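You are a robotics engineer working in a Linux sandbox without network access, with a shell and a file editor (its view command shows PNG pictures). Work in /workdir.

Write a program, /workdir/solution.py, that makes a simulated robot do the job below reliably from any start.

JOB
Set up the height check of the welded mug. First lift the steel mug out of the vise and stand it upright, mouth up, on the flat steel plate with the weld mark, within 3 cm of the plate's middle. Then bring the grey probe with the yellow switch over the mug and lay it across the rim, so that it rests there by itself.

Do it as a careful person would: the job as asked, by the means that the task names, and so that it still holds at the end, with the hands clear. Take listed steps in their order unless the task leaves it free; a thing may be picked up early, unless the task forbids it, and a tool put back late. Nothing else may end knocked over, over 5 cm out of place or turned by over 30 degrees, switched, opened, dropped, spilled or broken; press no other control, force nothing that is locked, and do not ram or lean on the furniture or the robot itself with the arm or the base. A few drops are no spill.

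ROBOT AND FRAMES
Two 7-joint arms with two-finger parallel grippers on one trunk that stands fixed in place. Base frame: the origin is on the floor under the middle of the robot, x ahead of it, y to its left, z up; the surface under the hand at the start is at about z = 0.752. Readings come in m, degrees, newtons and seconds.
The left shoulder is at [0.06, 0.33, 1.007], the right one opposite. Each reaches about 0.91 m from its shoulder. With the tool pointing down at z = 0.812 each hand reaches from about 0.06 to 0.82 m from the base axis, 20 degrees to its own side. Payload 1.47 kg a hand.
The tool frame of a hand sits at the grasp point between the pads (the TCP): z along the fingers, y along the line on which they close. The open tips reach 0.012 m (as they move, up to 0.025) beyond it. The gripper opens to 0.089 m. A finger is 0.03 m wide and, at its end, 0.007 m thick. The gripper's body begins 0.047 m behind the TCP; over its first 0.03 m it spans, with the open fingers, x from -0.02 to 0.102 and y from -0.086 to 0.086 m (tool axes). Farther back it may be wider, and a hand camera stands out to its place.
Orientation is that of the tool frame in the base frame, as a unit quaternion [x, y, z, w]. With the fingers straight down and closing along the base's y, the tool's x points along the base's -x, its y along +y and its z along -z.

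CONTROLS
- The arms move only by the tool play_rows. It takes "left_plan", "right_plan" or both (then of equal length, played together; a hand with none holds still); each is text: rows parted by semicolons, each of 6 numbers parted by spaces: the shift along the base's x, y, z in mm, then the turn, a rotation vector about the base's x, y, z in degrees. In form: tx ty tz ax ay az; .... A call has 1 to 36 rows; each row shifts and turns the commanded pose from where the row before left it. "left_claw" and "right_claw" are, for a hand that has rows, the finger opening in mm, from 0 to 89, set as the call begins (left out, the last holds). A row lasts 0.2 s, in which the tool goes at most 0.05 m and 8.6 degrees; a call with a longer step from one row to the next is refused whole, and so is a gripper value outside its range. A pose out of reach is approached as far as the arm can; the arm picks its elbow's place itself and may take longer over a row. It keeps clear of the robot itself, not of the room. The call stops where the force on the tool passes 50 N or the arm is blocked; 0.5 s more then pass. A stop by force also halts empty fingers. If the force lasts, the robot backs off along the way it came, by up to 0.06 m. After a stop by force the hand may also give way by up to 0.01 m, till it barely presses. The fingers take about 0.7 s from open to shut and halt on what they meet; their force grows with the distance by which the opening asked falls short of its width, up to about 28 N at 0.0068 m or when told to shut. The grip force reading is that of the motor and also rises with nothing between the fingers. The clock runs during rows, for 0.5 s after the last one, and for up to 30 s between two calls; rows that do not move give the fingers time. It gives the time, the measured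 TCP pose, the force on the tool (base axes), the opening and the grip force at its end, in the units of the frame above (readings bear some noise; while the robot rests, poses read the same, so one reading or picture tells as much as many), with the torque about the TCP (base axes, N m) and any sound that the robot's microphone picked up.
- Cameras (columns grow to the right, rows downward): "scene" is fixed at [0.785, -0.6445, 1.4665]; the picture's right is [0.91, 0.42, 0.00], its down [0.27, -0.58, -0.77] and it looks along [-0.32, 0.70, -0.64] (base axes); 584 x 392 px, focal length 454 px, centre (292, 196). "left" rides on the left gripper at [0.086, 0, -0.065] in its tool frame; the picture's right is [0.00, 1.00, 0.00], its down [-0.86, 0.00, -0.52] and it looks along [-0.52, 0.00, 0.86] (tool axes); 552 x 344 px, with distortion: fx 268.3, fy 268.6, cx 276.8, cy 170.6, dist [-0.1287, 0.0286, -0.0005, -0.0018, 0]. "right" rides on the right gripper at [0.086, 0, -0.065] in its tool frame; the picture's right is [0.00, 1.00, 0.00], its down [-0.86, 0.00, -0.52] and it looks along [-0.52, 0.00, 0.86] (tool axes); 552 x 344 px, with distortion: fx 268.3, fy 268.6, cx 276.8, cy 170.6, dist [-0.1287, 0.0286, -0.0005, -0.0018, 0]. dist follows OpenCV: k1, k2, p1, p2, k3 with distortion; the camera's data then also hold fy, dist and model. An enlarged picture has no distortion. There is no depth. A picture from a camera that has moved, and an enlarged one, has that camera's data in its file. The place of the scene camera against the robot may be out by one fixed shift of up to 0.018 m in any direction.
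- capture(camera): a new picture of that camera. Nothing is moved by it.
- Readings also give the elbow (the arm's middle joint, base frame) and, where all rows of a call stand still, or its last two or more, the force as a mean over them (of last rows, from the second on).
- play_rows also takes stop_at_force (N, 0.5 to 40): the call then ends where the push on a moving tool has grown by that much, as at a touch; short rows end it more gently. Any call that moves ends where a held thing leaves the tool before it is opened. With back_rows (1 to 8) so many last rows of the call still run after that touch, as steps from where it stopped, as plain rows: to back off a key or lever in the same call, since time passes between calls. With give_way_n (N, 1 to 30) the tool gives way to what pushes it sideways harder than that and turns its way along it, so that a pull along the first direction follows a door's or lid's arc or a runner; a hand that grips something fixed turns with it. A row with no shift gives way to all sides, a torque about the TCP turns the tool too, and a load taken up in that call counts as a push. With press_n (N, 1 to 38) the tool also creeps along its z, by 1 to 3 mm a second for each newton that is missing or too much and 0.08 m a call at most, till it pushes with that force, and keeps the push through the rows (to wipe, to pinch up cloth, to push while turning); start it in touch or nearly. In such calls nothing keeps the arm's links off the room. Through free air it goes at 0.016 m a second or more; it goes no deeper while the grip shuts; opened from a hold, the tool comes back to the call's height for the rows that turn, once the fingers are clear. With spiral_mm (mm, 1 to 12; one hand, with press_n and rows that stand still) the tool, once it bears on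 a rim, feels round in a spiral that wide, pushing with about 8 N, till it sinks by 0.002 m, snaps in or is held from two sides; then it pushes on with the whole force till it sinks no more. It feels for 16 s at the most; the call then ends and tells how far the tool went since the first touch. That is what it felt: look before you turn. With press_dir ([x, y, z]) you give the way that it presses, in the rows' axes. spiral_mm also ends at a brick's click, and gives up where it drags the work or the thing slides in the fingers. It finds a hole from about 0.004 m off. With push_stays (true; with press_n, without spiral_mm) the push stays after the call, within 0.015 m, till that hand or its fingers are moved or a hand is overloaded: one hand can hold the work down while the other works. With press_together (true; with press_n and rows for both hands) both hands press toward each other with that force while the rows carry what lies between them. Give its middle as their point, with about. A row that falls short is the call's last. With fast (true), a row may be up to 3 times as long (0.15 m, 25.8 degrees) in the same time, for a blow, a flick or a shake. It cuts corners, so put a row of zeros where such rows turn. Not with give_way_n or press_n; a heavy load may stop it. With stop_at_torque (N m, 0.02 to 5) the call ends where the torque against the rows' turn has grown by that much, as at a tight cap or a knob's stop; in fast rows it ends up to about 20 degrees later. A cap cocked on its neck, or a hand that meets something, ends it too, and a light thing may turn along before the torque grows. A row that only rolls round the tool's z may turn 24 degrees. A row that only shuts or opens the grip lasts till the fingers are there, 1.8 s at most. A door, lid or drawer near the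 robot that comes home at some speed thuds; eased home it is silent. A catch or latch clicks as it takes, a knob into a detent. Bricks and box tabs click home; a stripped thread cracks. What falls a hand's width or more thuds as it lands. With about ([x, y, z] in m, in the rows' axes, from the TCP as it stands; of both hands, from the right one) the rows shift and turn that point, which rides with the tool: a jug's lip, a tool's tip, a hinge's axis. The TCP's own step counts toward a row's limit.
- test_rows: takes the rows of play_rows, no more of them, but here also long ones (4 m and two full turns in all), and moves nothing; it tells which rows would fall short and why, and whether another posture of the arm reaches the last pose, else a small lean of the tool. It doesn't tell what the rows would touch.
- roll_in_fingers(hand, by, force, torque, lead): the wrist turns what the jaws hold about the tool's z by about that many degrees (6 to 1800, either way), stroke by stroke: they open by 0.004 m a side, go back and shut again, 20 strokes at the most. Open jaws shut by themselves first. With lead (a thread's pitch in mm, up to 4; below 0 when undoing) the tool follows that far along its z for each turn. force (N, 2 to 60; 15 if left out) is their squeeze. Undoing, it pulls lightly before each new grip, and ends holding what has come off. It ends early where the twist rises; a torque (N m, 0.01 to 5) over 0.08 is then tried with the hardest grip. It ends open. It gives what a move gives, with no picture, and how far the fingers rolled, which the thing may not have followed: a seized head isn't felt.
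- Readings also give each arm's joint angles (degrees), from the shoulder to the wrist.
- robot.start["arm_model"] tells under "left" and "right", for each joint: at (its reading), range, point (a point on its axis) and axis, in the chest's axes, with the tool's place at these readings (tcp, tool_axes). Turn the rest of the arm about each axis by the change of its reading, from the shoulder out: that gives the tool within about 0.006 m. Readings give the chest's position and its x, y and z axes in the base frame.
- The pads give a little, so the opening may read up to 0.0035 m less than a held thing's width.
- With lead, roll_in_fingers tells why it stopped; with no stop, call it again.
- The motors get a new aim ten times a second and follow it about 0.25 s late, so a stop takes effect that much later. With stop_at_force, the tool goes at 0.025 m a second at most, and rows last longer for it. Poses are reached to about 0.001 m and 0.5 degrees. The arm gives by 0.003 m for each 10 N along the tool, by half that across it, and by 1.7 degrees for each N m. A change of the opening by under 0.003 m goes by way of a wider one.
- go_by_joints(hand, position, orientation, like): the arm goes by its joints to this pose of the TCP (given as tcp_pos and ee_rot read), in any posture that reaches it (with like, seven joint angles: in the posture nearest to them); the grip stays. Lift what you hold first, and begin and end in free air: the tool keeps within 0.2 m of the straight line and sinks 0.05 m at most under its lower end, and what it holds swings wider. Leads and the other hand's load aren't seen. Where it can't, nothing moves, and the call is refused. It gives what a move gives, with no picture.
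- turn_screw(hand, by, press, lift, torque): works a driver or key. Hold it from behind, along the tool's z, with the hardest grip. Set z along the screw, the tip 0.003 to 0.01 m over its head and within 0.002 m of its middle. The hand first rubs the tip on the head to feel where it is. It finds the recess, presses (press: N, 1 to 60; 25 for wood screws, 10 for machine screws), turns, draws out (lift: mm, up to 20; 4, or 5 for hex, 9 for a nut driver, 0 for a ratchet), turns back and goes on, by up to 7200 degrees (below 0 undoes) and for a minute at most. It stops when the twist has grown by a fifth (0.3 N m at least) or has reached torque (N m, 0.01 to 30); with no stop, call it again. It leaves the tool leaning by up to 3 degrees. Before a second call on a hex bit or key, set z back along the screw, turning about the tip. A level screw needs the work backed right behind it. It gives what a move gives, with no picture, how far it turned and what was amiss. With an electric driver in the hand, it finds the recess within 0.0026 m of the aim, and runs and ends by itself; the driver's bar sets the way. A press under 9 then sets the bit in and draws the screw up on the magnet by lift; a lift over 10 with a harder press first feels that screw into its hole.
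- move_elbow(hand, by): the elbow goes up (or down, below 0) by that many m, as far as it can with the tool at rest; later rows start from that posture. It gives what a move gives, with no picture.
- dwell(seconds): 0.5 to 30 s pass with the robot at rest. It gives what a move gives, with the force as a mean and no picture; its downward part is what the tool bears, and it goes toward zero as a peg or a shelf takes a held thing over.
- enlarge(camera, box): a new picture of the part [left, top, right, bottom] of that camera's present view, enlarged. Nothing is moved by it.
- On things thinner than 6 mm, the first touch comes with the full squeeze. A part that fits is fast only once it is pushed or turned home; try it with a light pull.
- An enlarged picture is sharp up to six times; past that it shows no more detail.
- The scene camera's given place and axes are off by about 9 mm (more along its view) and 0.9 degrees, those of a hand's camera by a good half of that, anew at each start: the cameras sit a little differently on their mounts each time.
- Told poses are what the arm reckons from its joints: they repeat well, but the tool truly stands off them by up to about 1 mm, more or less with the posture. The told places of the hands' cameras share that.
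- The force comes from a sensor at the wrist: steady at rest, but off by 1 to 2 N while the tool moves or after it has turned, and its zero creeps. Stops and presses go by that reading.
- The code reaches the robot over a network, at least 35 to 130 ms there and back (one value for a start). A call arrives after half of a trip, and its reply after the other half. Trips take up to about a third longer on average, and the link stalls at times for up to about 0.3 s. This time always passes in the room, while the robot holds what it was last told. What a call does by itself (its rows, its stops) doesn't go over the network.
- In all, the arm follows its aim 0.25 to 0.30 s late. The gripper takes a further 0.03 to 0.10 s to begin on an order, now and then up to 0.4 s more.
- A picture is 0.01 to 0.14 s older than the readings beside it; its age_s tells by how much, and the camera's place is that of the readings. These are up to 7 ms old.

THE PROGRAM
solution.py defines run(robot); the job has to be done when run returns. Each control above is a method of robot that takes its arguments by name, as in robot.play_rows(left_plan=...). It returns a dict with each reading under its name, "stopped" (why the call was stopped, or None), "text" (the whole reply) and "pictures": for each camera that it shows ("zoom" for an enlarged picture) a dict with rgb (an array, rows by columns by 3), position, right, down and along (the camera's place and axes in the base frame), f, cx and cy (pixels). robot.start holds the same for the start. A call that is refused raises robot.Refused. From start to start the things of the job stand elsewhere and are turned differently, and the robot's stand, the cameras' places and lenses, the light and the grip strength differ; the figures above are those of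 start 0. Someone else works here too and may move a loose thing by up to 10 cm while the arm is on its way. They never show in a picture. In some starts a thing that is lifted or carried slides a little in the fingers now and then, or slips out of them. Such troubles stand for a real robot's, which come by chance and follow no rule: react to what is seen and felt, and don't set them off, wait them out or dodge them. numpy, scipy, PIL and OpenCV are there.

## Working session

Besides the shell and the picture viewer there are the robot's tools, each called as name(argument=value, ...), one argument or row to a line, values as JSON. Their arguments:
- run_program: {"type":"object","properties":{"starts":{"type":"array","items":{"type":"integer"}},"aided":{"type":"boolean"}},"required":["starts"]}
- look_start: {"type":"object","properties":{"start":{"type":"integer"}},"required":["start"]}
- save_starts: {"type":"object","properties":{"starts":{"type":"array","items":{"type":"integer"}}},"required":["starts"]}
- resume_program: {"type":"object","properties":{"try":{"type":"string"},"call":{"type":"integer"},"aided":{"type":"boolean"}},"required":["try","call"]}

Start 0 reads:
clock: 0.0
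left_tcp_pos: [0.3731, 0.1196, 1.1497]
left_ee_rot: [0.0, 1.0, 0.0, 0.002]
left_force: [0.0, 0.0, 0.0]
left_ft_torque: [0.0, 0.0, 0.0]
left_finger_gap: 0.0888
left_grasp_force: 0.1
left_joint angles: [42.0, -17.6, -6.3, 104.7, -2.0, 92.7, -144.2]
left_elbow: [0.0349, 0.36, 1.3021]
right_tcp_pos: [0.4057, -0.2226, 1.0604]
right_ee_rot: [0.001, 1.0, 0.0, 0.0]
right_force: [0.0, 0.0, 0.0]
right_ft_torque: [0.0, 0.0, 0.0]
right_finger_gap: 0.0888
right_grasp_force: 0.1
right_joint angles: [77.7, -36.0, -44.8, 122.6, -24.6, 85.1, -138.8]
right_elbow: [0.0661, -0.4772, 1.2658]
chest position: [-0.0, 0.0001, 1.007]
chest axes: [[1.0, -0.0002, 0.0], [0.0002, 1.0, 0.0], [0.0, 0.0, 1.0]]
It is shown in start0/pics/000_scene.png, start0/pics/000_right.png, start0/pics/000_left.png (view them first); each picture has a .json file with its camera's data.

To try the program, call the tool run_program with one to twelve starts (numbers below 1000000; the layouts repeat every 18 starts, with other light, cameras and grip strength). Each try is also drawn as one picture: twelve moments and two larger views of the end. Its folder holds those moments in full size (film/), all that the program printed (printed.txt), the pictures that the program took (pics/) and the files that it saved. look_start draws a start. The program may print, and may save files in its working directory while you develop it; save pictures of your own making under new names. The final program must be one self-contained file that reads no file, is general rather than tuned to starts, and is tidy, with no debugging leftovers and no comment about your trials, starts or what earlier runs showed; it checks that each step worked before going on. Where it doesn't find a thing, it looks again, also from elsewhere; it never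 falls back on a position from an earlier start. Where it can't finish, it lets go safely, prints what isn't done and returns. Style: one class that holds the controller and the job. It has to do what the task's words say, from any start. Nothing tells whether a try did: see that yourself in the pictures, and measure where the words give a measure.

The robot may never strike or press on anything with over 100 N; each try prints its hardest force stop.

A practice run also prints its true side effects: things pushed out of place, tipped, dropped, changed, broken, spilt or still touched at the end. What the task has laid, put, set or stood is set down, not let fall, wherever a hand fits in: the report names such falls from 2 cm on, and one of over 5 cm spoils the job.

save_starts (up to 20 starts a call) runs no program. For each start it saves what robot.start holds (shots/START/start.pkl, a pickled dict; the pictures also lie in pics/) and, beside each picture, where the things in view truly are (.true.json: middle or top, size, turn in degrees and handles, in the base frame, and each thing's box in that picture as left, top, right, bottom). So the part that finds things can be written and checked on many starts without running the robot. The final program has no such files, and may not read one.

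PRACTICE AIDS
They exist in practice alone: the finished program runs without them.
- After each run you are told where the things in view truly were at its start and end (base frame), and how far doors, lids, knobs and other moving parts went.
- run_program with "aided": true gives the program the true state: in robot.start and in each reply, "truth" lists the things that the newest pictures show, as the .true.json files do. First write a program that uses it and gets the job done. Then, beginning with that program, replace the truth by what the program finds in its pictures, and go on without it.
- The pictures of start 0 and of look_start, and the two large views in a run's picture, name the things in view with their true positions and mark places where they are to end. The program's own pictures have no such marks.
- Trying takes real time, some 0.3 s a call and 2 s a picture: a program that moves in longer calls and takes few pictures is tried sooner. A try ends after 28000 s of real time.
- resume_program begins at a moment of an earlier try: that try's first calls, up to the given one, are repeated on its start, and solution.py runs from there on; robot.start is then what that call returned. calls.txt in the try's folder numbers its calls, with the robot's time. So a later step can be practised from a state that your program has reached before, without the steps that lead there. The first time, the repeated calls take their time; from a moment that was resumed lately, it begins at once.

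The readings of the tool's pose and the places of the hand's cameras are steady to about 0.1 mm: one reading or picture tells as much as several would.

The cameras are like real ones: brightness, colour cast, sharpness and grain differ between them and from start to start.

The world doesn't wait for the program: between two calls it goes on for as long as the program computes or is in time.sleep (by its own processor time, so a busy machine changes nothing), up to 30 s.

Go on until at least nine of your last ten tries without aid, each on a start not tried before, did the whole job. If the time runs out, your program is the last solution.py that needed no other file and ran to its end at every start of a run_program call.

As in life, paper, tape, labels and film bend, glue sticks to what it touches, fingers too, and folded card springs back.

```bash
cd /workdir; ls -laR . | head -50; cat start0/pics/*.json; nproc; python3 -V; pip list 2>/dev/null
```

```text
.:
total 16
drwxr-xr-x  4 agent agent 4096 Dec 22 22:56 .
drwxr-xr-x 22 root  root  4096 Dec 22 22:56 ..
drwxr-xr-x  2 agent agent 4096 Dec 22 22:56 pics
drwxr-xr-x  3 agent agent 4096 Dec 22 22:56 start0

./pics:
total 8
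drwxr-xr-x 2 agent agent 4096 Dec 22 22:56 .
drwxr-xr-x 4 agent agent 4096 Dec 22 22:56 ..

./start0:
total 12
drwxr-xr-x 3 agent agent 4096 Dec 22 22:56 .
drwxr-xr-x 4 agent agent 4096 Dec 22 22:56 ..
drwxr-xr-x 2 agent agent 4096 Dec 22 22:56 pics

./start0/pics:
total 916
drwxr-xr-x 2 agent agent   4096 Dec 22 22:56 .
drwxr-xr-x 3 agent agent   4096 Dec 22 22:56 ..
-rw-r--r-- 1 agent agent    274 Jan  1  1970 000_left.json
-rw-r--r-- 1 agent agent 310308 Jan  1  1970 000_left.png
-rw-r--r-- 1 agent agent    276 Jan  1  1970 000_right.json
-rw-r--r-- 1 agent agent 281688 Jan  1  1970 000_right.png
-rw-r--r-- 1 agent agent    195 Jan  1  1970 000_scene.json
-rw-r--r-- 1 agent agent 321121 Jan  1  1970 000_scene.png
{"position": [0.2859, 0.1194, 1.2149], "right": [0.002, 1.0, 0.0001], "down": [0.8538, -0.0018, 0.5205], "along": [0.5205, -0.001, -0.8538], "f": 268.3, "cx": 276.8, "cy": 170.6, "fy": 268.6, "dist": [-0.1287, 0.0286, -0.0005, -0.0018, 0], "model": "radial", "age_s": 0.088}{"position": [0.32, -0.2231, 1.1254], "right": [0.0025, 1.0, -0.0006], "down": [0.8549, -0.0018, 0.5189], "along": [0.5189, -0.0018, -0.8549], "f": 268.3, "cx": 276.8, "cy": 170.6, "fy": 268.6, "dist": [-0.1287, 0.0286, -0.0005, -0.0018, 0], "model": "radial", "age_s": 0.115}{"position": [0.785, -0.6445, 1.4665], "right": [0.9066, 0.4219, 0.0], "down": [0.27, -0.5801, -0.7685], "along": [-0.3243, 0.6968, -0.6398], "f": 453.6, "cx": 292.0, "cy": 196.0, "age_s": 0.104}2
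Python 3.13.15
```

View /workdir/start0/pics/000_scene.png

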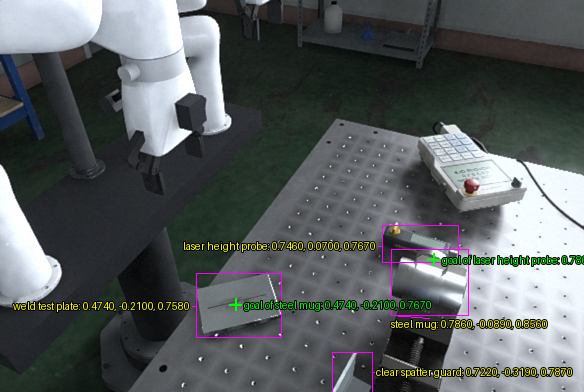

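View /workdir/start0/pics/000_right.png

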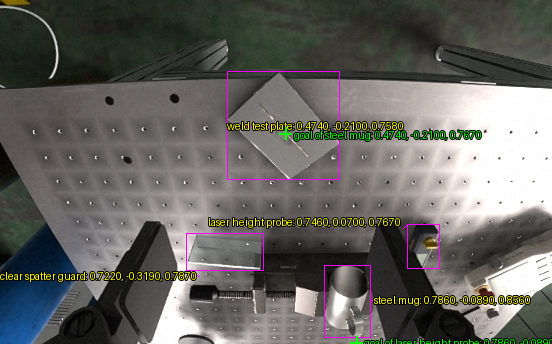

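View /workdir/start0/pics/000_left.png

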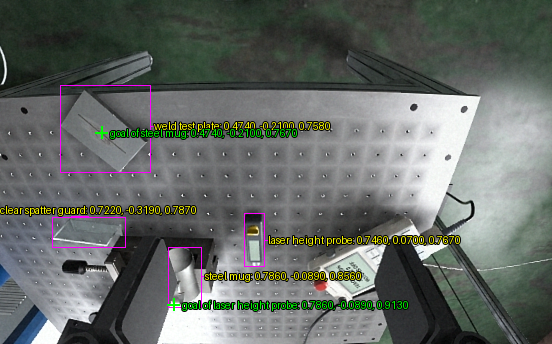

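save_starts(
  starts=[0,1,2,3,4,5,6,7,8,9,10,11,12,13,14,15,16,17],
)

```text
shots/0: start.pkl, pics/000_scene.true.json, pics/000_right.true.json, pics/000_left.true.json
shots/1: start.pkl, pics/000_scene.true.json, pics/000_right.true.json, pics/000_left.true.json
shots/2: start.pkl, pics/000_scene.true.json, pics/000_right.true.json, pics/000_left.true.json
shots/3: start.pkl, pics/000_scene.true.json, pics/000_right.true.json, pics/000_left.true.json
shots/4: start.pkl, pics/000_scene.true.json, pics/000_right.true.json, pics/000_left.true.json
shots/5: start.pkl, pics/000_scene.true.json, pics/000_right.true.json, pics/000_left.true.json
shots/6: start.pkl, pics/000_scene.true.json, pics/000_right.true.json, pics/000_left.true.json
shots/7: start.pkl, pics/000_scene.true.json, pics/000_right.true.json, pics/000_left.true.json
shots/8: start.pkl, pics/000_scene.true.json, pics/000_right.true.json, pics/000_left.true.json
shots/9: start.pkl, pics/000_scene.true.json, pics/000_right.true.json, pics/000_left.true.json
shots/10: start.pkl, pics/000_scene.true.json, pics/000_right.true.json, pics/000_left.true.json
shots/11: start.pkl, pics/000_scene.true.json, pics/000_right.true.json, pics/000_left.true.json
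shots/12: start.pkl, pics/000_scene.true.json, pics/000_right.true.json, pics/000_left.true.json
shots/13: start.pkl, pics/000_scene.true.json, pics/000_right.true.json, pics/000_left.true.json
shots/14: start.pkl, pics/000_scene.true.json, pics/000_right.true.json, pics/000_left.true.json
shots/15: start.pkl, pics/000_scene.true.json, pics/000_right.true.json, pics/000_left.true.json
shots/16: start.pkl, pics/000_scene.true.json, pics/000_right.true.json, pics/000_left.true.json
shots/17: start.pkl, pics/000_scene.true.json, pics/000_right.true.json, pics/000_left.true.json
```

```bash
cd /workdir; ls shots/0 shots/0/pics; cat shots/0/pics/000_scene.true.json; python3 -c "
import pickle
d=pickle.load(open('shots/0/start.pkl','rb'))
for k,v in d.items():
    if k=='pictures':
        for c,p in v.items(): print(c,{a:(b if a!='rgb' else b.shape) for a,b in p.items()})
    else: print(k,repr(v))
"; python3 -c "import cv2,scipy,numpy,PIL;print(cv2.__version__,scipy.__version__,numpy.__version__,PIL.__version__)"; python3 -c "import matplotlib"; which gcc g++ cc; free -g
```

```text
shots/0:
pics
start.pkl

shots/0/pics:
000_left.json
000_left.png
000_left.true.json
000_right.json
000_right.png
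000_right.true.json
000_scene.json
000_scene.png
000_scene.true.json
{"time_s": 0.0, "things": [{"name": "steel mug", "centre": [0.786, -0.089, 0.856], "size": [0.109, 0.07, 0.11], "yaw": 90.0, "tilt": 90, "foot_top_z": [0.797, 0.915], "box": [391, 249, 468, 315]}, {"name": "weld test plate", "centre": [0.474, -0.21, 0.758], "size": [0.14, 0.1, 0.012], "yaw": 41.0, "tilt": 0, "foot_top_z": [0.752, 0.764], "box": [196, 273, 281, 337]}, {"name": "laser height probe", "centre": [0.746, 0.07, 0.767], "size": [0.151, 0.04, 0.03], "yaw": 0.0, "tilt": 0, "foot_top_z": [0.752, 0.782], "box": [382, 225, 458, 262]}, {"name": "clear spatter guard", "centre": [0.722, -0.319, 0.787], "size": [0.13, 0.038, 0.07], "yaw": -96.0, "tilt": 0, "foot_top_z": [0.752, 0.822], "box": [332, 352, 372, 392]}]}stopped None
text 'clock: 0.0\nleft_tcp_pos: [0.3731, 0.1196, 1.1497]\nleft_ee_rot: [0.0, 1.0, 0.0, 0.002]\nleft_force: [0.0, 0.0, 0.0]\nleft_ft_torque: [0.0, 0.0, 0.0]\nleft_finger_gap: 0.0888\nleft_grasp_force: 0.1\nleft_joint angles: [42.0, -17.6, -6.3, 104.7, -2.0, 92.7, -144.2]\nleft_elbow: [0.0349, 0.36, 1.3021]\nright_tcp_pos: [0.4057, -0.2226, 1.0604]\nright_ee_rot: [0.001, 1.0, 0.0, 0.0]\nright_force: [0.0, 0.0, 0.0]\nright_ft_torque: [0.0, 0.0, 0.0]\nright_finger_gap: 0.0888\nright_grasp_force: 0.1\nright_joint angles: [77.7, -36.0, -44.8, 122.6, -24.6, 85.1, -138.8]\nright_elbow: [0.0661, -0.4772, 1.2658]\nchest position: [-0.0, 0.0001, 1.007]\nchest axes: [[1.0, -0.0002, 0.0], [0.0002, 1.0, 0.0], [0.0, 0.0, 1.0]]'
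clock 0.0
left_tcp_pos [0.3731, 0.1196, 1.1497]
left_ee_rot [0.0, 1.0, 0.0, 0.002]
left_force [0.0, 0.0, 0.0]
left_ft_torque [0.0, 0.0, 0.0]
left_finger_gap 0.0888
left_grasp_force 0.1
left_joint angles [42.0, -17.6, -6.3, 104.7, -2.0, 92.7, -144.2]
left_elbow [0.0349, 0.36, 1.3021]
right_tcp_pos [0.4057, -0.2226, 1.0604]
right_ee_rot [0.001, 1.0, 0.0, 0.0]
right_force [0.0, 0.0, 0.0]
right_ft_torque [0.0, 0.0, 0.0]
right_finger_gap 0.0888
right_grasp_force 0.1
right_joint angles [77.7, -36.0, -44.8, 122.6, -24.6, 85.1, -138.8]
right_elbow [0.0661, -0.4772, 1.2658]
chest position [-0.0, 0.0001, 1.007]
chest axes [[1.0, -0.0002, 0.0], [0.0002, 1.0, 0.0], [0.0, 0.0, 1.0]]
scene {'position': array([ 0.785 , -0.6445,  1.4665]), 'right': array([0.9066, 0.4219, 0.    ]), 'down': array([ 0.27  , -0.5801, -0.7685]), 'along': array([-0.3243,  0.6968, -0.6398]), 'f': 453.6, 'cx': 292.0, 'cy': 196.0, 'age_s': 0.104, 'rgb': (392, 584, 3)}
right {'position': array([ 0.32  , -0.2231,  1.1254]), 'right': array([ 2.5e-03,  1.0e+00, -6.0e-04]), 'down': array([ 0.8549, -0.0018,  0.5189]), 'along': array([ 0.5189, -0.0018, -0.8549]), 'f': 268.3, 'cx': 276.8, 'cy': 170.6, 'fy': 268.6, 'dist': array([-0.1287,  0.0286, -0.0005, -0.0018,  0.    ]), 'model': 'radial', 'age_s': 0.115, 'rgb': (344, 552, 3)}
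left {'position': array([0.2859, 0.1194, 1.2149]), 'right': array([2.e-03, 1.e+00, 1.e-04]), 'down': array([ 0.8538, -0.0018,  0.5205]), 'along': array([ 0.5205, -0.001 , -0.8538]), 'f': 268.3, 'cx': 276.8, 'cy': 170.6, 'fy': 268.6, 'dist': array([-0.1287,  0.0286, -0.0005, -0.0018,  0.    ]), 'model': 'radial', 'age_s': 0.088, 'rgb': (344, 552, 3)}
arm_model {'left': {'at': [41.97, -17.6, -6.32, 104.67, -2.03, 92.7, -144.2], 'range': [[-175.0, 175.0], [-116.0, 118.0], [-175.0, 175.0], [-3.0, 181.0], [-175.0, 175.0], [-95.0, 178.0], [-175.0, 175.0]], 'point': [[0.06, 0.33, 0.0], [0.06, 0.33, 0.0], [-0.0059, 0.3892, 0.2793], [0.035, 0.3603, 0.2951], [0.3107, 0.1643, 0.3893], [0.3107, 0.1643, 0.3893], [0.3726, 0.1198, 0.2924]], 'axis': [[0.0, 0.0, -1.0], [0.6687, 0.7435, 0.0], [0.2248, -0.2022, -0.9532], [0.5866, 0.8092, -0.0333], [-0.8096, 0.5849, -0.0492], [0.5855, 0.8107, 0.0021], [-0.0029, -0.0005, 1.0]], 'slides': [False, False, False, False, False, False, False], 'tcp': [0.373, 0.1199, 0.1426], 'tool_axes': [[-1.0, 0.0006, -0.0029], [0.0006, 1.0, 0.0005], [0.0029, 0.0005, -1.0]]}, 'right': {'at': [77.67, -36.01, -44.77, 122.63, -24.59, 85.13, -138.79], 'range': [[-175.0, 175.0], [-116.0, 118.0], [-175.0, 175.0], [-3.0, 181.0], [-175.0, 175.0], [-95.0, 178.0], [-175.0, 175.0]], 'point': [[0.06, -0.33, 0.0], [0.06, -0.33, 0.0], [0.0232, -0.4983, 0.237], [0.0658, -0.4768, 0.2589], [0.3485, -0.2726, 0.3002], [0.3485, -0.2726, 0.3002], [0.4058, -0.2226, 0.2032]], 'axis': [[0.0, 0.0, 1.0], [-0.9769, 0.2135, 0.0], [-0.1255, -0.5744, 0.8089], [-0.5719, 0.7081, 0.4141], [0.7504, 0.6556, -0.0845], [-0.6579, 0.7531, -0.0006], [0.0007, -0.0001, -1.0]], 'slides': [False, False, False, False, False, False, False], 'tcp': [0.4059, -0.2226, 0.0534], 'tool_axes': [[-1.0, 0.0012, -0.0007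], [0.0012, 1.0, -0.0001], [0.0007, -0.0001, -1.0]]}}
4.12.0 1.16.1 2.3.5 12.3.0
               total        used        free      shared  buff/cache   available
Mem:               3           0           3           0           0           3
Swap:              0           0           0Traceback (most recent call last):
  File "<string>", line 1, in <module>
    import matplotlib
ModuleNotFoundError: No module named 'matplotlib'
which: no gcc in (/usr/local/sbin:/usr/local/bin:/usr/sbin:/usr/bin:/sbin:/bin)
which: no g++ in (/usr/local/sbin:/usr/local/bin:/usr/sbin:/usr/bin:/sbin:/bin)
which: no cc in (/usr/local/sbin:/usr/local/bin:/usr/sbin:/usr/bin:/sbin:/bin)
```

```bash
cd /workdir; cat > sum.py <<'E'
import json,pickle,numpy as np,cv2
for s in range(18):
    T={}
    for c in ['scene','left','right']:
        for t in json.load(open(f'shots/{s}/pics/000_{c}.true.json'))['things']:
            T.setdefault(t['name'],t).setdefault('cams',[]).append(c[0])
    d=pickle.load(open(f'shots/{s}/start.pkl','rb'))
    print(s,d['left_tcp_pos'],d['right_tcp_pos'],d['chest position'],d['pictures']['scene']['position'],d['pictures']['scene']['along'],d['pictures']['scene']['f'])
    for n,t in T.items(): print('   ',n,t['centre'],t['size'],t['yaw'],t['tilt'],t['foot_top_z'],''.join(t['cams']),{k:v for k,v in t.items() if k not in('name','centre','size','yaw','tilt','foot_top_z','box','cams')})
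for c in ['scene','left','right']:
  for g in range(2):
    ims=[pickle.load(open(f'shots/{s}/start.pkl','rb'))['pictures'][c]['rgb'][:,:,::-1].copy() for s in range(9*g,9*g+9)]
    for i,im in enumerate(ims): cv2.putText(im,str(9*g+i),(5,25),0,0.8,(0,255,255),2)
    cv2.imwrite(f'pics/m_{c}{g}.png',np.vstack([np.hstack(ims[i*3:i*3+3]) for i in range(3)]))
E
python3 sum.py
```

```text
0 [0.3731, 0.1196, 1.1497] [0.4057, -0.2226, 1.0604] [-0.0, 0.0001, 1.007] [ 0.785  -0.6445  1.4665] [-0.3243  0.6968 -0.6398] 453.6
    steel mug [0.786, -0.089, 0.856] [0.109, 0.07, 0.11] 90.0 90 [0.797, 0.915] slr {}
    weld test plate [0.474, -0.21, 0.758] [0.14, 0.1, 0.012] 41.0 0 [0.752, 0.764] slr {}
    laser height probe [0.746, 0.07, 0.767] [0.151, 0.04, 0.03] 0.0 0 [0.752, 0.782] slr {}
    clear spatter guard [0.722, -0.319, 0.787] [0.13, 0.038, 0.07] -96.0 0 [0.752, 0.822] slr {}
1 [0.364, 0.1448, 1.1205] [0.3644, -0.1432, 1.1358] [-0.0, -0.0001, 1.0071] [ 1.0346 -0.4158  1.366 ] [-0.6341  0.5258 -0.567 ] 476.2
    steel mug [0.786, -0.089, 0.856] [0.109, 0.07, 0.11] 90.0 90 [0.797, 0.915] slr {}
    weld test plate [0.514, -0.061, 0.758] [0.14, 0.1, 0.012] -65.0 0 [0.752, 0.764] slr {}
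    laser height probe [0.746, 0.07, 0.767] [0.151, 0.04, 0.03] 0.0 0 [0.752, 0.782] slr {}
2 [0.3526, 0.1701, 1.1022] [0.36, -0.1536, 1.1] [0.0001, -0.0, 1.0071] [0.6305 0.5603 1.4678] [-0.1137 -0.7502 -0.6513] 538.5
    steel mug [0.786, -0.089, 0.856] [0.109, 0.07, 0.11] 90.0 90 [0.797, 0.915] slr {}
    weld test plate [0.516, 0.005, 0.758] [0.14, 0.1, 0.012] 57.0 0 [0.752, 0.764] slr {}
    laser height probe [0.746, 0.07, 0.767] [0.151, 0.04, 0.03] 0.0 0 [0.752, 0.782] slr {}
3 [0.3798, 0.0936, 1.1364] [0.3374, -0.1983, 1.16] [0.0001, 0.0002, 1.0069] [1.0519 0.3224 1.3992] [-0.6164 -0.5148 -0.5958] 414.4
    steel mug [0.786, -0.139, 0.856] [0.109, 0.07, 0.11] 90.0 90 [0.797, 0.915] slr {}
    weld test plate [0.537, -0.081, 0.758] [0.14, 0.1, 0.012] 131.0 0 [0.752, 0.764] slr {}
    laser height probe [0.745, 0.02, 0.767] [0.151, 0.04, 0.03] 0.0 0 [0.752, 0.782] slr {}
4 [0.3763, 0.1092, 1.152] [0.3693, -0.13, 1.0734] [-0.0, -0.0, 1.007] [ 0.9438 -0.4942  1.3995] [-0.506   0.6398 -0.5784] 482.2
    steel mug [0.786, -0.089, 0.856] [0.109, 0.07, 0.11] 90.0 90 [0.797, 0.915] slr {}
    weld test plate [0.482, 0.003, 0.758] [0.14, 0.1, 0.012] 13.0 0 [0.752, 0.764] slr {}
    laser height probe [0.745, 0.07, 0.767] [0.151, 0.04, 0.03] 0.0 0 [0.752, 0.782] slr {}
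5 [0.4011, 0.4999, 1.0844] [0.3178, 0.0435, 1.1509] [0.0, 0.0, 1.007] [ 7.5950e-01 -7.0000e-04  1.6246e+00] [-0.3953  0.3939 -0.8298] 506.0
    steel mug [0.654, 0.528, 0.856] [0.109, 0.07, 0.11] 135.0 90 [0.797, 0.915] slr {}
    weld test plate [0.479, 0.247, 0.758] [0.14, 0.1, 0.012] -45.0 0 [0.752, 0.764] slr {}
    laser height probe [0.513, 0.612, 0.767] [0.151, 0.04, 0.03] 45.0 0 [0.752, 0.782] slr {}Traceback (most recent call last):
  File "/workdir/sum.py", line 9, in <module>
    for n,t in T.items(): print('   ',n,t['centre'],t['size'],t['yaw'],t['tilt'],t['foot_top_z'],''.join(t['cams']),{k:v for k,v in t.items() if k not in('name','centre','size','yaw','tilt','foot_top_z','box','cams')})
                                                    ~^^^^^^^^
KeyError: 'size'
```

View /workdir/pics/m_scene0.png

```text
The path /workdir/pics/m_scene0.png does not exist. Please provide a valid path.
```

View /workdir/pics/m_scene1.png

```text
The path /workdir/pics/m_scene1.png does not exist. Please provide a valid path.
```

```bash
cd /workdir; sed -i "s/for n,t in T.items(): print.*/for n,t in T.items(): print('   ',*[v if k!='cams' else ''.join(v) for k,v in t.items() if k!='box'])/" sum.py; python3 sum.py | tail -n +20
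```

```text
    weld test plate [0.482, 0.003, 0.758] [0.14, 0.1, 0.012] 13.0 0 [0.752, 0.764] slr
    laser height probe [0.745, 0.07, 0.767] [0.151, 0.04, 0.03] 0.0 0 [0.752, 0.782] slr
5 [0.4011, 0.4999, 1.0844] [0.3178, 0.0435, 1.1509] [0.0, 0.0, 1.007] [ 7.5950e-01 -7.0000e-04  1.6246e+00] [-0.3953  0.3939 -0.8298] 506.0
    steel mug [0.654, 0.528, 0.856] [0.109, 0.07, 0.11] 135.0 90 [0.797, 0.915] slr
    weld test plate [0.479, 0.247, 0.758] [0.14, 0.1, 0.012] -45.0 0 [0.752, 0.764] slr
    laser height probe [0.513, 0.612, 0.767] [0.151, 0.04, 0.03] 45.0 0 [0.752, 0.782] slr
    probe switch [0.474, 0.573, 0.789] [[0.474, 0.573, 0.795]] turns [0.0, 0.0, -1.0] [0.474, 0.573, 0.782] 0.0 [0.0, 60.0] slr
    pendant stop button [0.452, 0.765, 0.836] [[0.452, 0.765, 0.84]] slides [0.0, 0.0, -1.0] 0.0 [0.0, 0.006] slr
    pendant enabling button [0.396, 0.742, 0.796] [[0.395, 0.739, 0.796]] slides [0.12, 0.99, 0.0] -0.0 [0.0, 0.003] slr
    vise jaw [0.707, 0.488, 0.822] slides [0.71, -0.71, 0.0] 0.0 [-0.07, 0.036] slr
    RUN key [0.321, 0.794, 0.812] [[0.321, 0.794, 0.813]] slides [0.0, 0.0, -1.0] -0.0 [0.0, 0.002] slr
    HOLD key [0.293, 0.797, 0.812] [[0.293, 0.797, 0.813]] slides [0.0, 0.0, -1.0] -0.0 [0.0, 0.002] slr
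    machine vise [0.703, 0.492, 0.798] [0.238, 0.088, 0.092] -45.0 0 [0.752, 0.844] slr
    GAS key [0.265, 0.801, 0.812] [[0.265, 0.801, 0.813]] slides [0.0, 0.0, -1.0] -0.0 [0.0, 0.002] slr
    SPEED key [0.325, 0.822, 0.812] [[0.325, 0.822, 0.813]] slides [0.0, 0.0, -1.0] -0.0 [0.0, 0.002] slr
    REC key [0.297, 0.826, 0.812] [[0.297, 0.826, 0.813]] slides [0.0, 0.0, -1.0] -0.0 [0.0, 0.002] slr
    CLEAR key [0.236, 0.804, 0.812] [[0.236, 0.804, 0.813]] slides [0.0, 0.0, -1.0] -0.0 [0.0, 0.002] slr
    DEL key [0.268, 0.829, 0.812] [[0.268, 0.829, 0.813]] slides [0.0, 0.0, -1.0] -0.0 [0.0, 0.002] slr
6 [0.3874, 0.0553, 1.0661] [0.3751, -0.2721, 1.1155] [-0.0002, -0.0, 1.0068] [ 1.0456 -0.0046  1.5556] [-0.599  -0.1235 -0.7912] 405.6
    steel mug [0.786, -0.139, 0.856] [0.109, 0.07, 0.11] 90.0 90 [0.797, 0.915] slr
    weld test plate [0.47, -0.276, 0.758] [0.14, 0.1, 0.012] -103.0 0 [0.752, 0.764] slr
    laser height probe [0.746, 0.02, 0.767] [0.151, 0.04, 0.03] 0.0 0 [0.752, 0.782] slr
    probe switch [0.69, 0.02, 0.789] [[0.69, 0.02, 0.795]] turns [0.0, 0.0, -1.0] [0.69, 0.02, 0.782] 0.0 [0.0, 60.0] slr
7 [0.3647, 0.1424, 1.0916] [0.3661, -0.1393, 1.1166] [0.0, -0.0002, 1.007] [ 0.7477 -0.6567  1.3939] [-0.3631  0.7062 -0.6078] 482.3
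    steel mug [0.686, 0.011, 0.856] [0.109, 0.07, 0.11] 90.0 90 [0.797, 0.915] slr
    weld test plate [0.45, -0.216, 0.758] [0.14, 0.1, 0.012] 155.0 0 [0.752, 0.764] slr
    laser height probe [0.646, 0.17, 0.767] [0.151, 0.04, 0.03] 0.0 0 [0.752, 0.782] slr
    probe switch [0.59, 0.17, 0.789] [[0.59, 0.17, 0.795]] turns [0.0, 0.0, -1.0] [0.59, 0.17, 0.782] 0.0 [0.0, 60.0] slr
    clear spatter guard [0.622, -0.219, 0.787] [0.13, 0.038, 0.07] -96.0 0 [0.752, 0.822] slr
8 [0.3842, 0.0742, 1.0641] [0.3703, -0.2776, 1.0781] [-0.0001, 0.0001, 1.0069] [1.1123 0.1277 1.8668] [-0.5193 -0.1826 -0.8348] 538.5
    steel mug [0.736, -0.139, 0.856] [0.109, 0.07, 0.11] 90.0 90 [0.797, 0.915] slr
    weld test plate [0.481, -0.149, 0.758] [0.14, 0.1, 0.012] 161.0 0 [0.752, 0.764] slr
    laser height probe [0.696, 0.02, 0.767] [0.151, 0.04, 0.03] 0.0 0 [0.752, 0.782] slr
    probe switch [0.64, 0.02, 0.789] [[0.64, 0.02, 0.795]] turns [0.0, 0.0, -1.0] [0.64, 0.02, 0.782] 0.0 [0.0, 60.0] slr
    clear spatter guard [0.672, -0.369, 0.787] [0.13, 0.038, 0.07] -96.0 0 [0.752, 0.822] slr
    pendant enabling button [0.705, 0.195, 0.796] [[0.702, 0.193, 0.796]] slides [0.79, 0.62, 0.0] -0.0 [0.0, 0.003] slr
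    HOLD key [0.671, 0.306, 0.812] [[0.671, 0.306, 0.813]] slides [0.0, 0.0, -1.0] -0.0 [0.0, 0.002] slr
    RUN key [0.688, 0.284, 0.812] [[0.688, 0.284, 0.813]] slides [0.0, 0.0, -1.0] -0.0 [0.0, 0.002] slr
    GAS key [0.653, 0.329, 0.812] [[0.653, 0.329, 0.813]] slides [0.0, 0.0, -1.0] -0.0 [0.0, 0.002] slr
9 [0.352, 0.1728, 1.1196] [0.3396, -0.1942, 1.1109] [-0.0, 0.0001, 1.0068] [0.8817 0.449  1.3809] [-0.5161 -0.6138 -0.5974] 474.5
    steel mug [0.686, -0.089, 0.856] [0.109, 0.07, 0.11] 90.0 90 [0.797, 0.915] slr
    weld test plate [0.412, 0.035, 0.758] [0.14, 0.1, 0.012] 41.0 0 [0.752, 0.764] slr
    laser height probe [0.646, 0.07, 0.767] [0.151, 0.04, 0.03] 0.0 0 [0.752, 0.782] slr
    probe switch [0.59, 0.07, 0.789] [[0.59, 0.07, 0.795]] turns [0.0, 0.0, -1.0] [0.59, 0.07, 0.782] 0.0 [0.0, 60.0] slr
    GAS key [0.603, 0.379, 0.812] [[0.603, 0.379, 0.813]] slides [0.0, 0.0, -1.0] -0.0 [0.0, 0.002] slr
    HOLD key [0.621, 0.356, 0.812] [[0.621, 0.356, 0.813]] slides [0.0, 0.0, -1.0] -0.0 [0.0, 0.002] slr
    clear spatter guard [0.622, -0.319, 0.787] [0.13, 0.038, 0.07] -96.0 0 [0.752, 0.822] slr
    pendant enabling button [0.655, 0.245, 0.796] [[0.652, 0.243, 0.796]] slides [0.79, 0.62, 0.0] -0.0 [0.0, 0.003] slr
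    CLEAR key [0.586, 0.401, 0.812] [[0.586, 0.401, 0.813]] slides [0.0, 0.0, -1.0] -0.0 [0.0, 0.002] slr
10 [0.3598, 0.1553, 1.1682] [0.4133, -0.2077, 1.0655] [-0.0001, 0.0, 1.0071] [1.0372 0.1183 1.5334] [-0.6045 -0.1571 -0.781 ] 406.9
    steel mug [0.786, -0.089, 0.856] [0.109, 0.07, 0.11] 90.0 90 [0.797, 0.915] slr
    weld test plate [0.477, 0.077, 0.758] [0.14, 0.1, 0.012] -54.0 0 [0.752, 0.764] slr
    laser height probe [0.746, 0.07, 0.767] [0.151, 0.04, 0.03] 0.0 0 [0.752, 0.782] slr
    clear spatter guard [0.722, -0.319, 0.787] [0.13, 0.038, 0.07] -96.0 0 [0.752, 0.822] slr
11 [0.3649, 0.1436, 1.158] [0.3651, -0.1424, 1.1351] [0.0, -0.0001, 1.0069] [ 1.0862 -0.4635  1.8202] [-0.4918  0.4206 -0.7623] 538.5
    steel mug [0.786, -0.039, 0.856] [0.109, 0.07, 0.11] 90.0 90 [0.797, 0.915] slr
    weld test plate [0.543, -0.033, 0.758] [0.14, 0.1, 0.012] -106.0 0 [0.752, 0.764] slr
    laser height probe [0.746, 0.12, 0.767] [0.151, 0.04, 0.03] 0.0 0 [0.752, 0.782] slr
12 [0.3847, 0.0724, 1.1568] [0.3584, -0.1577, 1.0985] [0.0003, -0.0001, 1.007] [ 1.0018 -0.7165  1.8042] [-0.4091  0.5511 -0.7273] 538.5
    steel mug [0.786, -0.089, 0.856] [0.109, 0.07, 0.11] 90.0 90 [0.797, 0.915] slr
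    weld test plate [0.494, -0.211, 0.758] [0.14, 0.1, 0.012] 134.0 0 [0.752, 0.764] slr
    laser height probe [0.746, 0.07, 0.767] [0.151, 0.04, 0.03] 0.0 0 [0.752, 0.782] slr
13 [0.3594, 0.1551, 1.0962] [0.3498, -0.1747, 1.1393] [-0.0001, 0.0002, 1.0069] [1.1069 0.0073 1.5334] [-0.658  -0.0774 -0.749 ] 413.4
    steel mug [0.786, -0.039, 0.856] [0.109, 0.07, 0.11] 90.0 90 [0.797, 0.915] slr
    weld test plate [0.487, -0.251, 0.758] [0.14, 0.1, 0.012] -145.0 0 [0.752, 0.764] slr
    laser height probe [0.746, 0.12, 0.767] [0.151, 0.04, 0.03] 0.0 0 [0.752, 0.782] slr
14 [0.3619, 0.1493, 1.1053] [0.3694, -0.1285, 1.098] [-0.0, -0.0002, 1.0071] [1.0061 0.0081 1.5979] [-0.5703  0.0276 -0.8209] 496.0
    steel mug [0.736, 0.061, 0.856] [0.109, 0.07, 0.11] 90.0 90 [0.797, 0.915] slr
    weld test plate [0.526, -0.176, 0.758] [0.14, 0.1, 0.012] 111.0 0 [0.752, 0.764] slr
    laser height probe [0.695, 0.22, 0.767] [0.151, 0.04, 0.03] 0.0 0 [0.752, 0.782] slr
    probe switch [0.64, 0.22, 0.789] [[0.64, 0.22, 0.795]] turns [0.0, 0.0, -1.0] [0.64, 0.22, 0.782] 0.0 [0.0, 60.0] slr
    clear spatter guard [0.672, -0.169, 0.787] [0.13, 0.038, 0.07] -96.0 0 [0.752, 0.822] slr
15 [0.3575, 0.1597, 1.1288] [0.3639, -0.1461, 1.1043] [-0.0001, 0.0001, 1.0071] [1.0753 0.3626 1.3884] [-0.6377 -0.4515 -0.6241] 432.1
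    steel mug [0.786, -0.039, 0.856] [0.109, 0.07, 0.11] 90.0 90 [0.797, 0.915] slr
    weld test plate [0.471, -0.096, 0.758] [0.14, 0.1, 0.012] -147.0 0 [0.752, 0.764] slr
    laser height probe [0.746, 0.12, 0.767] [0.151, 0.04, 0.03] 0.0 0 [0.752, 0.782] slr
16 [0.4284, 0.1736, 1.0709] [0.3675, -0.136, 1.1094] [0.0001, 0.0001, 1.0071] [0.9888 0.3963 1.4302] [-0.5294 -0.5169 -0.6727] 428.1
    steel mug [0.786, -0.039, 0.856] [0.109, 0.07, 0.11] 90.0 90 [0.797, 0.915] slr
    weld test plate [0.598, -0.136, 0.758] [0.14, 0.1, 0.012] -109.0 0 [0.752, 0.764] slr
    laser height probe [0.746, 0.12, 0.767] [0.151, 0.04, 0.03] 0.0 0 [0.752, 0.782] slr
    probe switch [0.69, 0.12, 0.789] [[0.69, 0.12, 0.795]] turns [0.0, 0.0, -1.0] [0.69, 0.12, 0.782] 0.0 [0.0, 60.0] slr
    pendant enabling button [0.755, 0.295, 0.796] [[0.752, 0.293, 0.796]] slides [0.79, 0.62, 0.0] -0.0 [0.0, 0.003] slr
17 [0.3769, 0.1041, 1.1178] [0.3782, -0.2661, 1.085] [0.0, -0.0001, 1.0071] [1.0032 0.078  1.5754] [-0.5479 -0.1476 -0.8234] 412.6
    steel mug [0.786, -0.089, 0.856] [0.109, 0.07, 0.11] 90.0 90 [0.797, 0.915] slr
    weld test plate [0.524, -0.222, 0.758] [0.14, 0.1, 0.012] -168.0 0 [0.752, 0.764] slr
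    laser height probe [0.746, 0.07, 0.767] [0.151, 0.04, 0.03] 0.0 0 [0.752, 0.782] slr
```

View /workdir/pics/m_scene0.png

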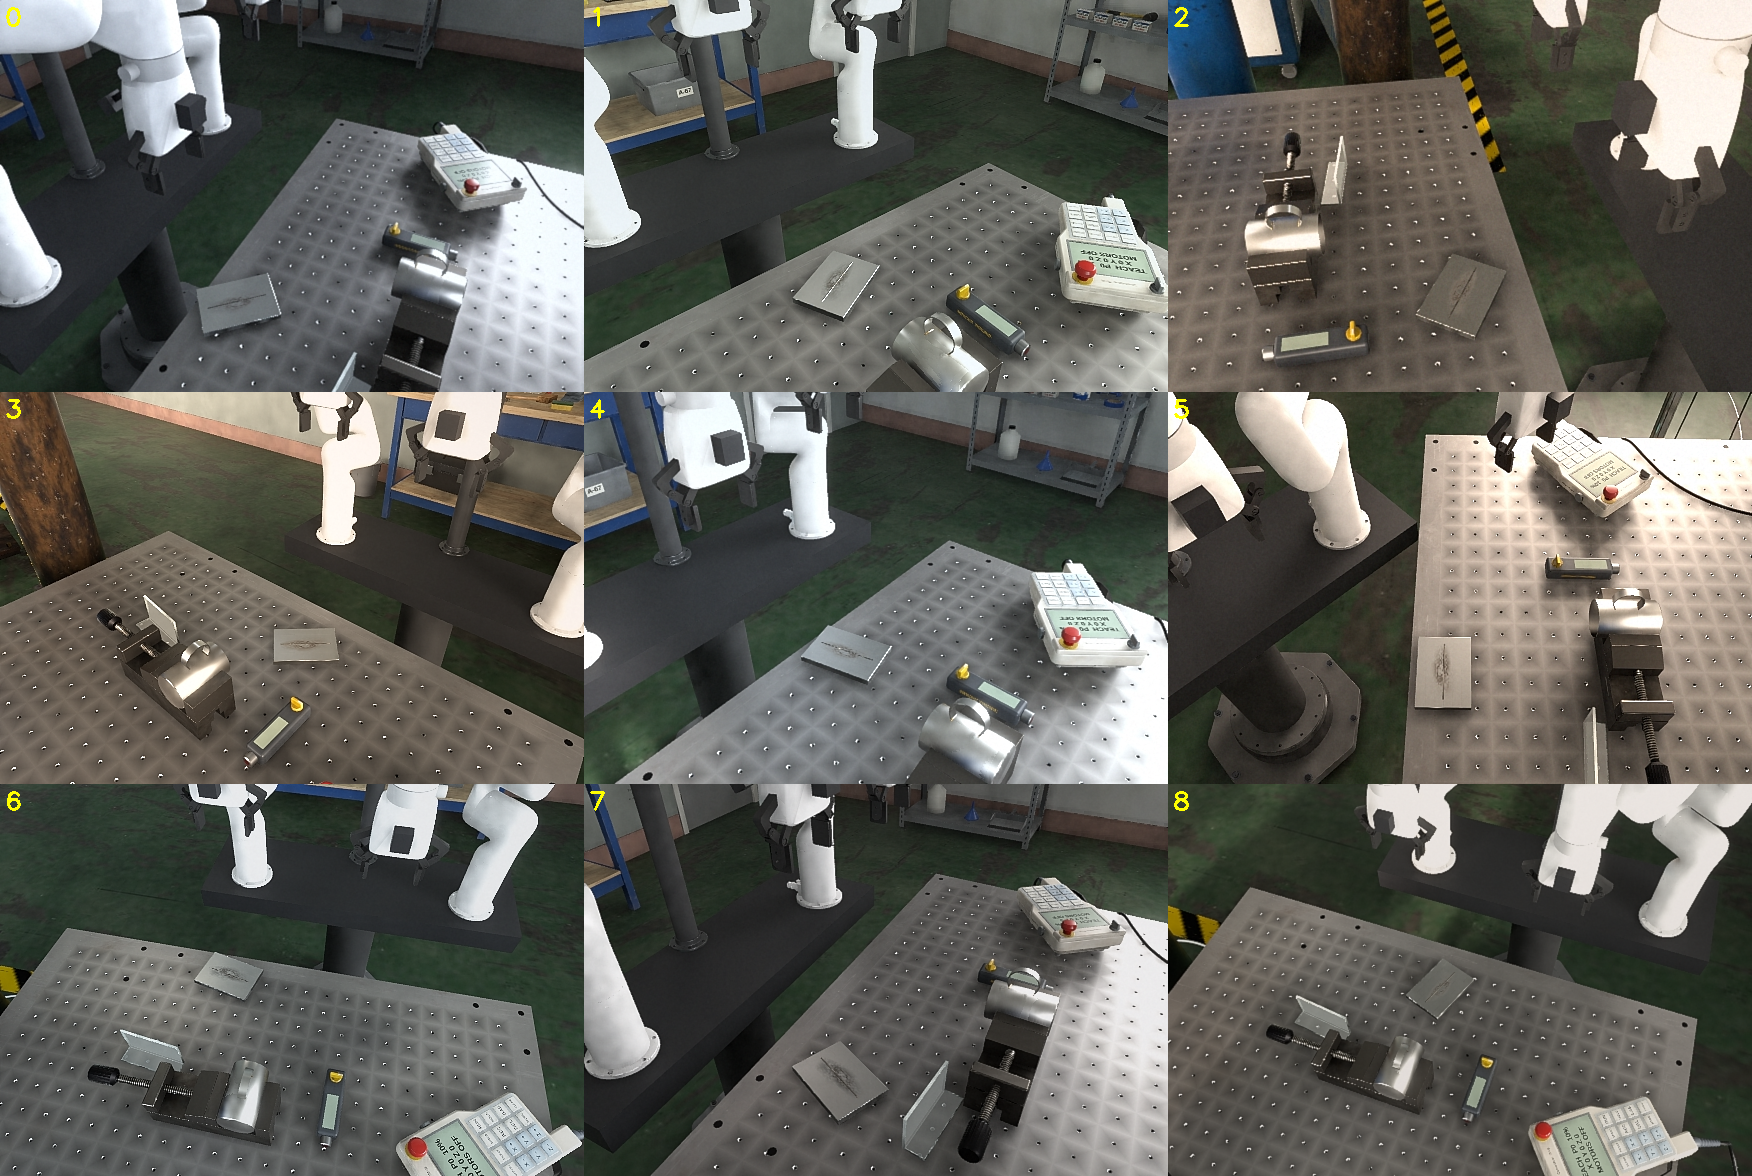

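View /workdir/pics/m_scene1.png

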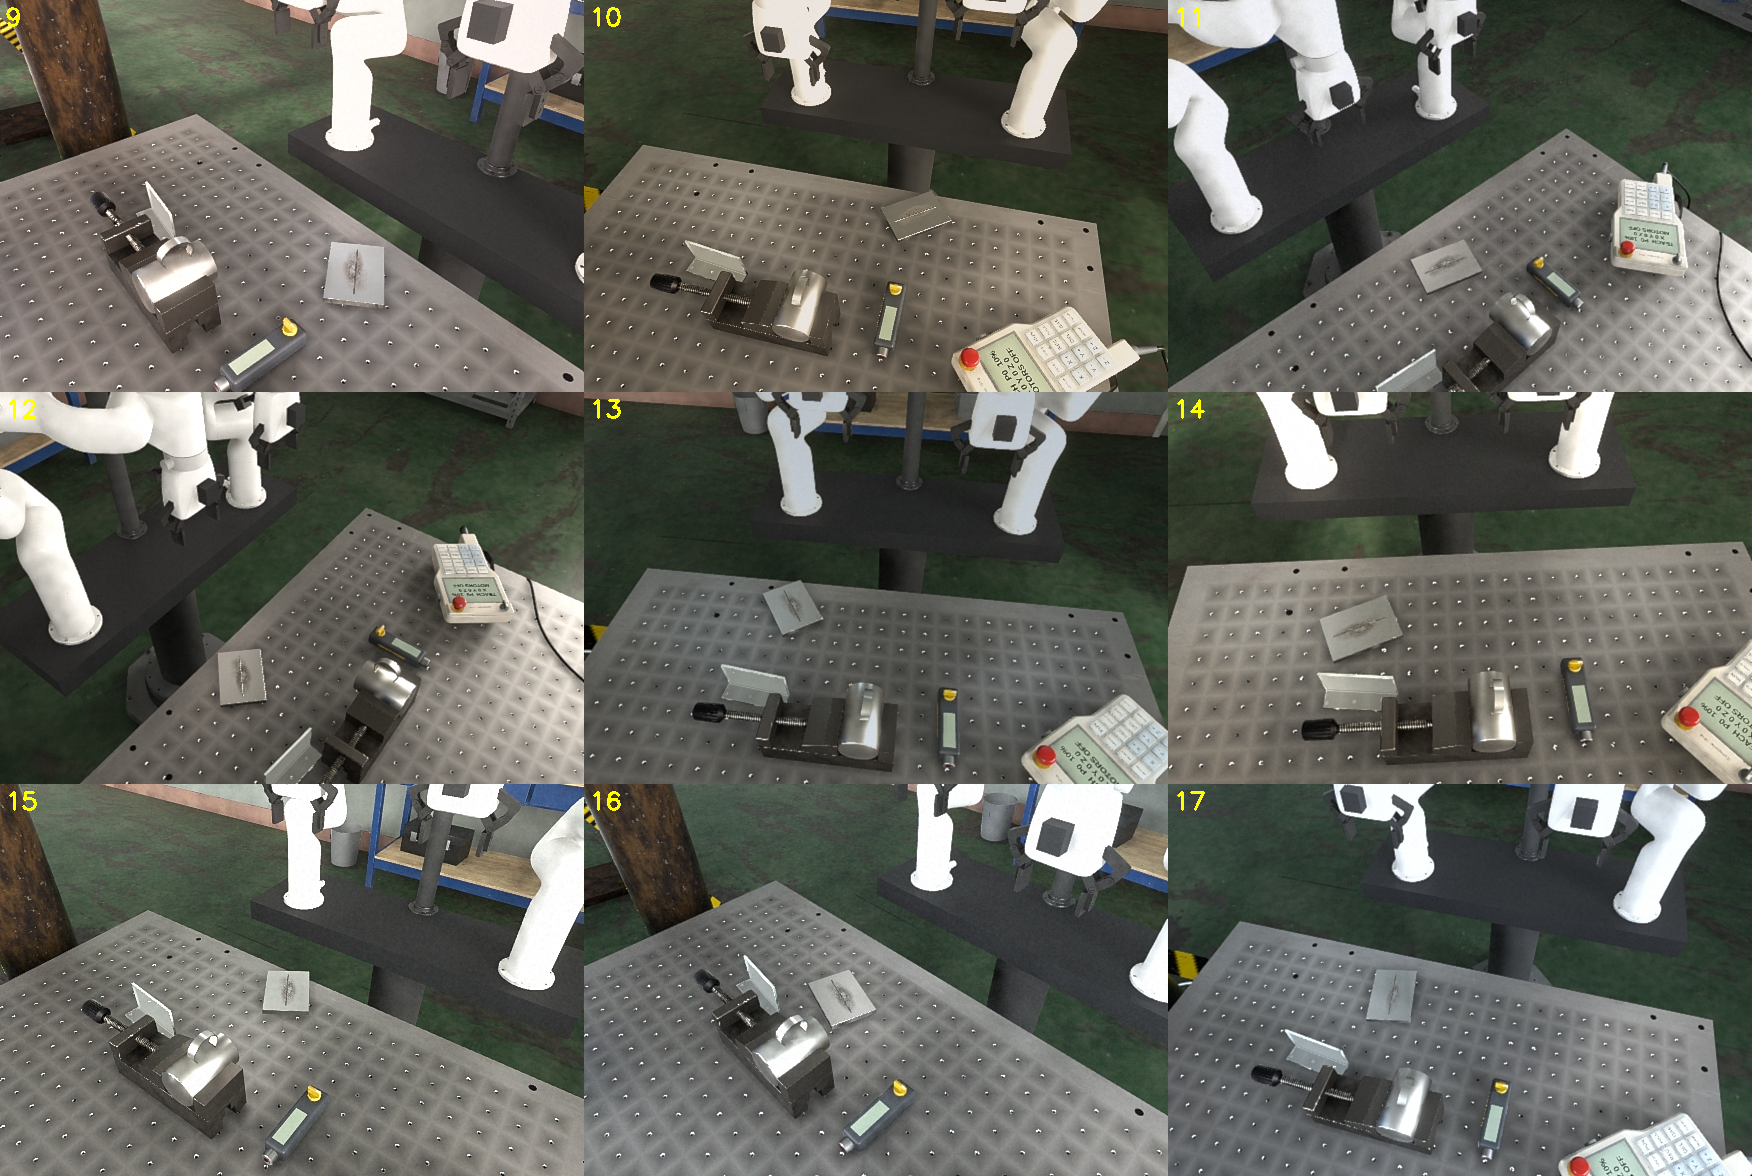

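View /workdir/pics/m_right0.png

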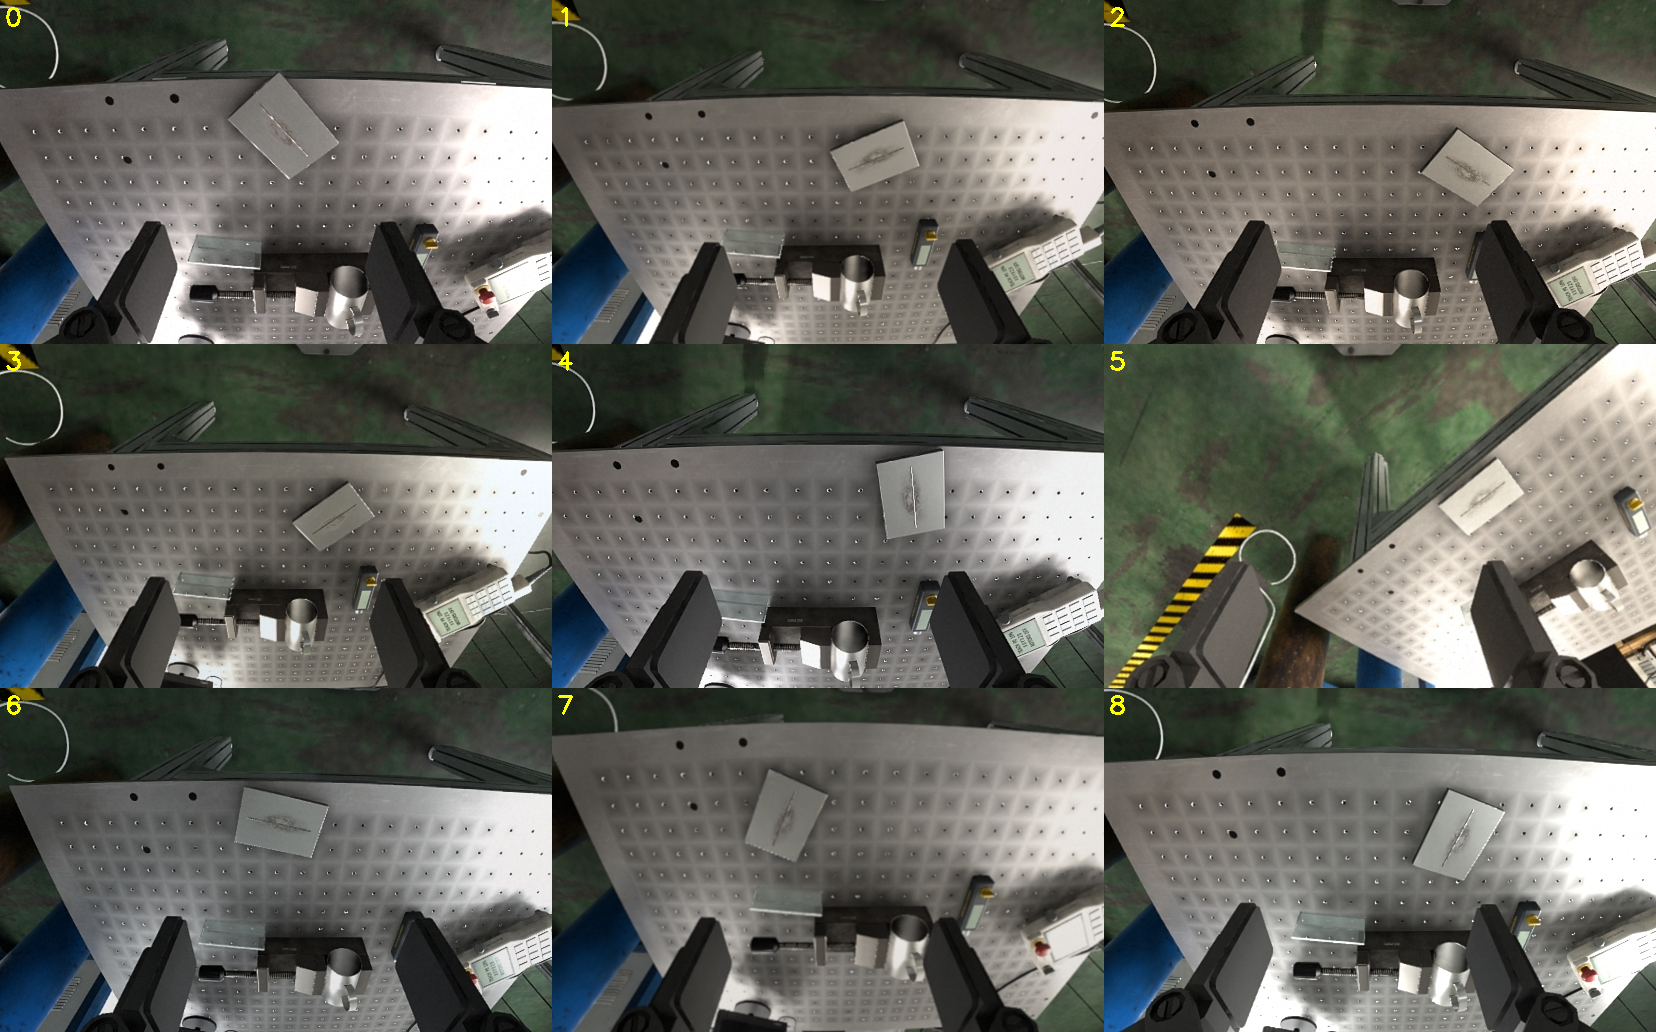

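look_start(
  start=5,
)

```text
clock: 0.0
left_tcp_pos: [0.4011, 0.4999, 1.0844]
left_ee_rot: [0.001, 1.0, 0.001, -0.001]
left_force: [0.0, 0.0, 0.0]
left_ft_torque: [0.0, 0.0, 0.0]
left_finger_gap: 0.0888
left_grasp_force: 0.1
left_joint angles: [-42.4, -19.4, 13.1, 116.6, 4.3, 82.3, 149.3]
left_elbow: [0.0322, 0.288, 1.2999]
right_tcp_pos: [0.3178, 0.0435, 1.1509]
right_ee_rot: [0.0, 1.0, 0.0, 0.0]
right_force: [0.0, 0.0, 0.0]
right_ft_torque: [0.0, 0.0, 0.0]
right_finger_gap: 0.0888
right_grasp_force: 0.1
right_joint angles: [51.1, -2.4, 4.1, 89.3, 0.1, 93.1, -124.7]
right_elbow: [0.082, -0.2969, 1.3018]
chest position: [0.0, 0.0, 1.007]
chest axes: [[1.0, 0.0, 0.0], [0.0, 1.0, 0.0], [0.0, 0.0, 1.0]]
pictures: runs/002_start5/pics/000_scene.png, runs/002_start5/pics/000_right.png, runs/002_start5/pics/000_left.png
```

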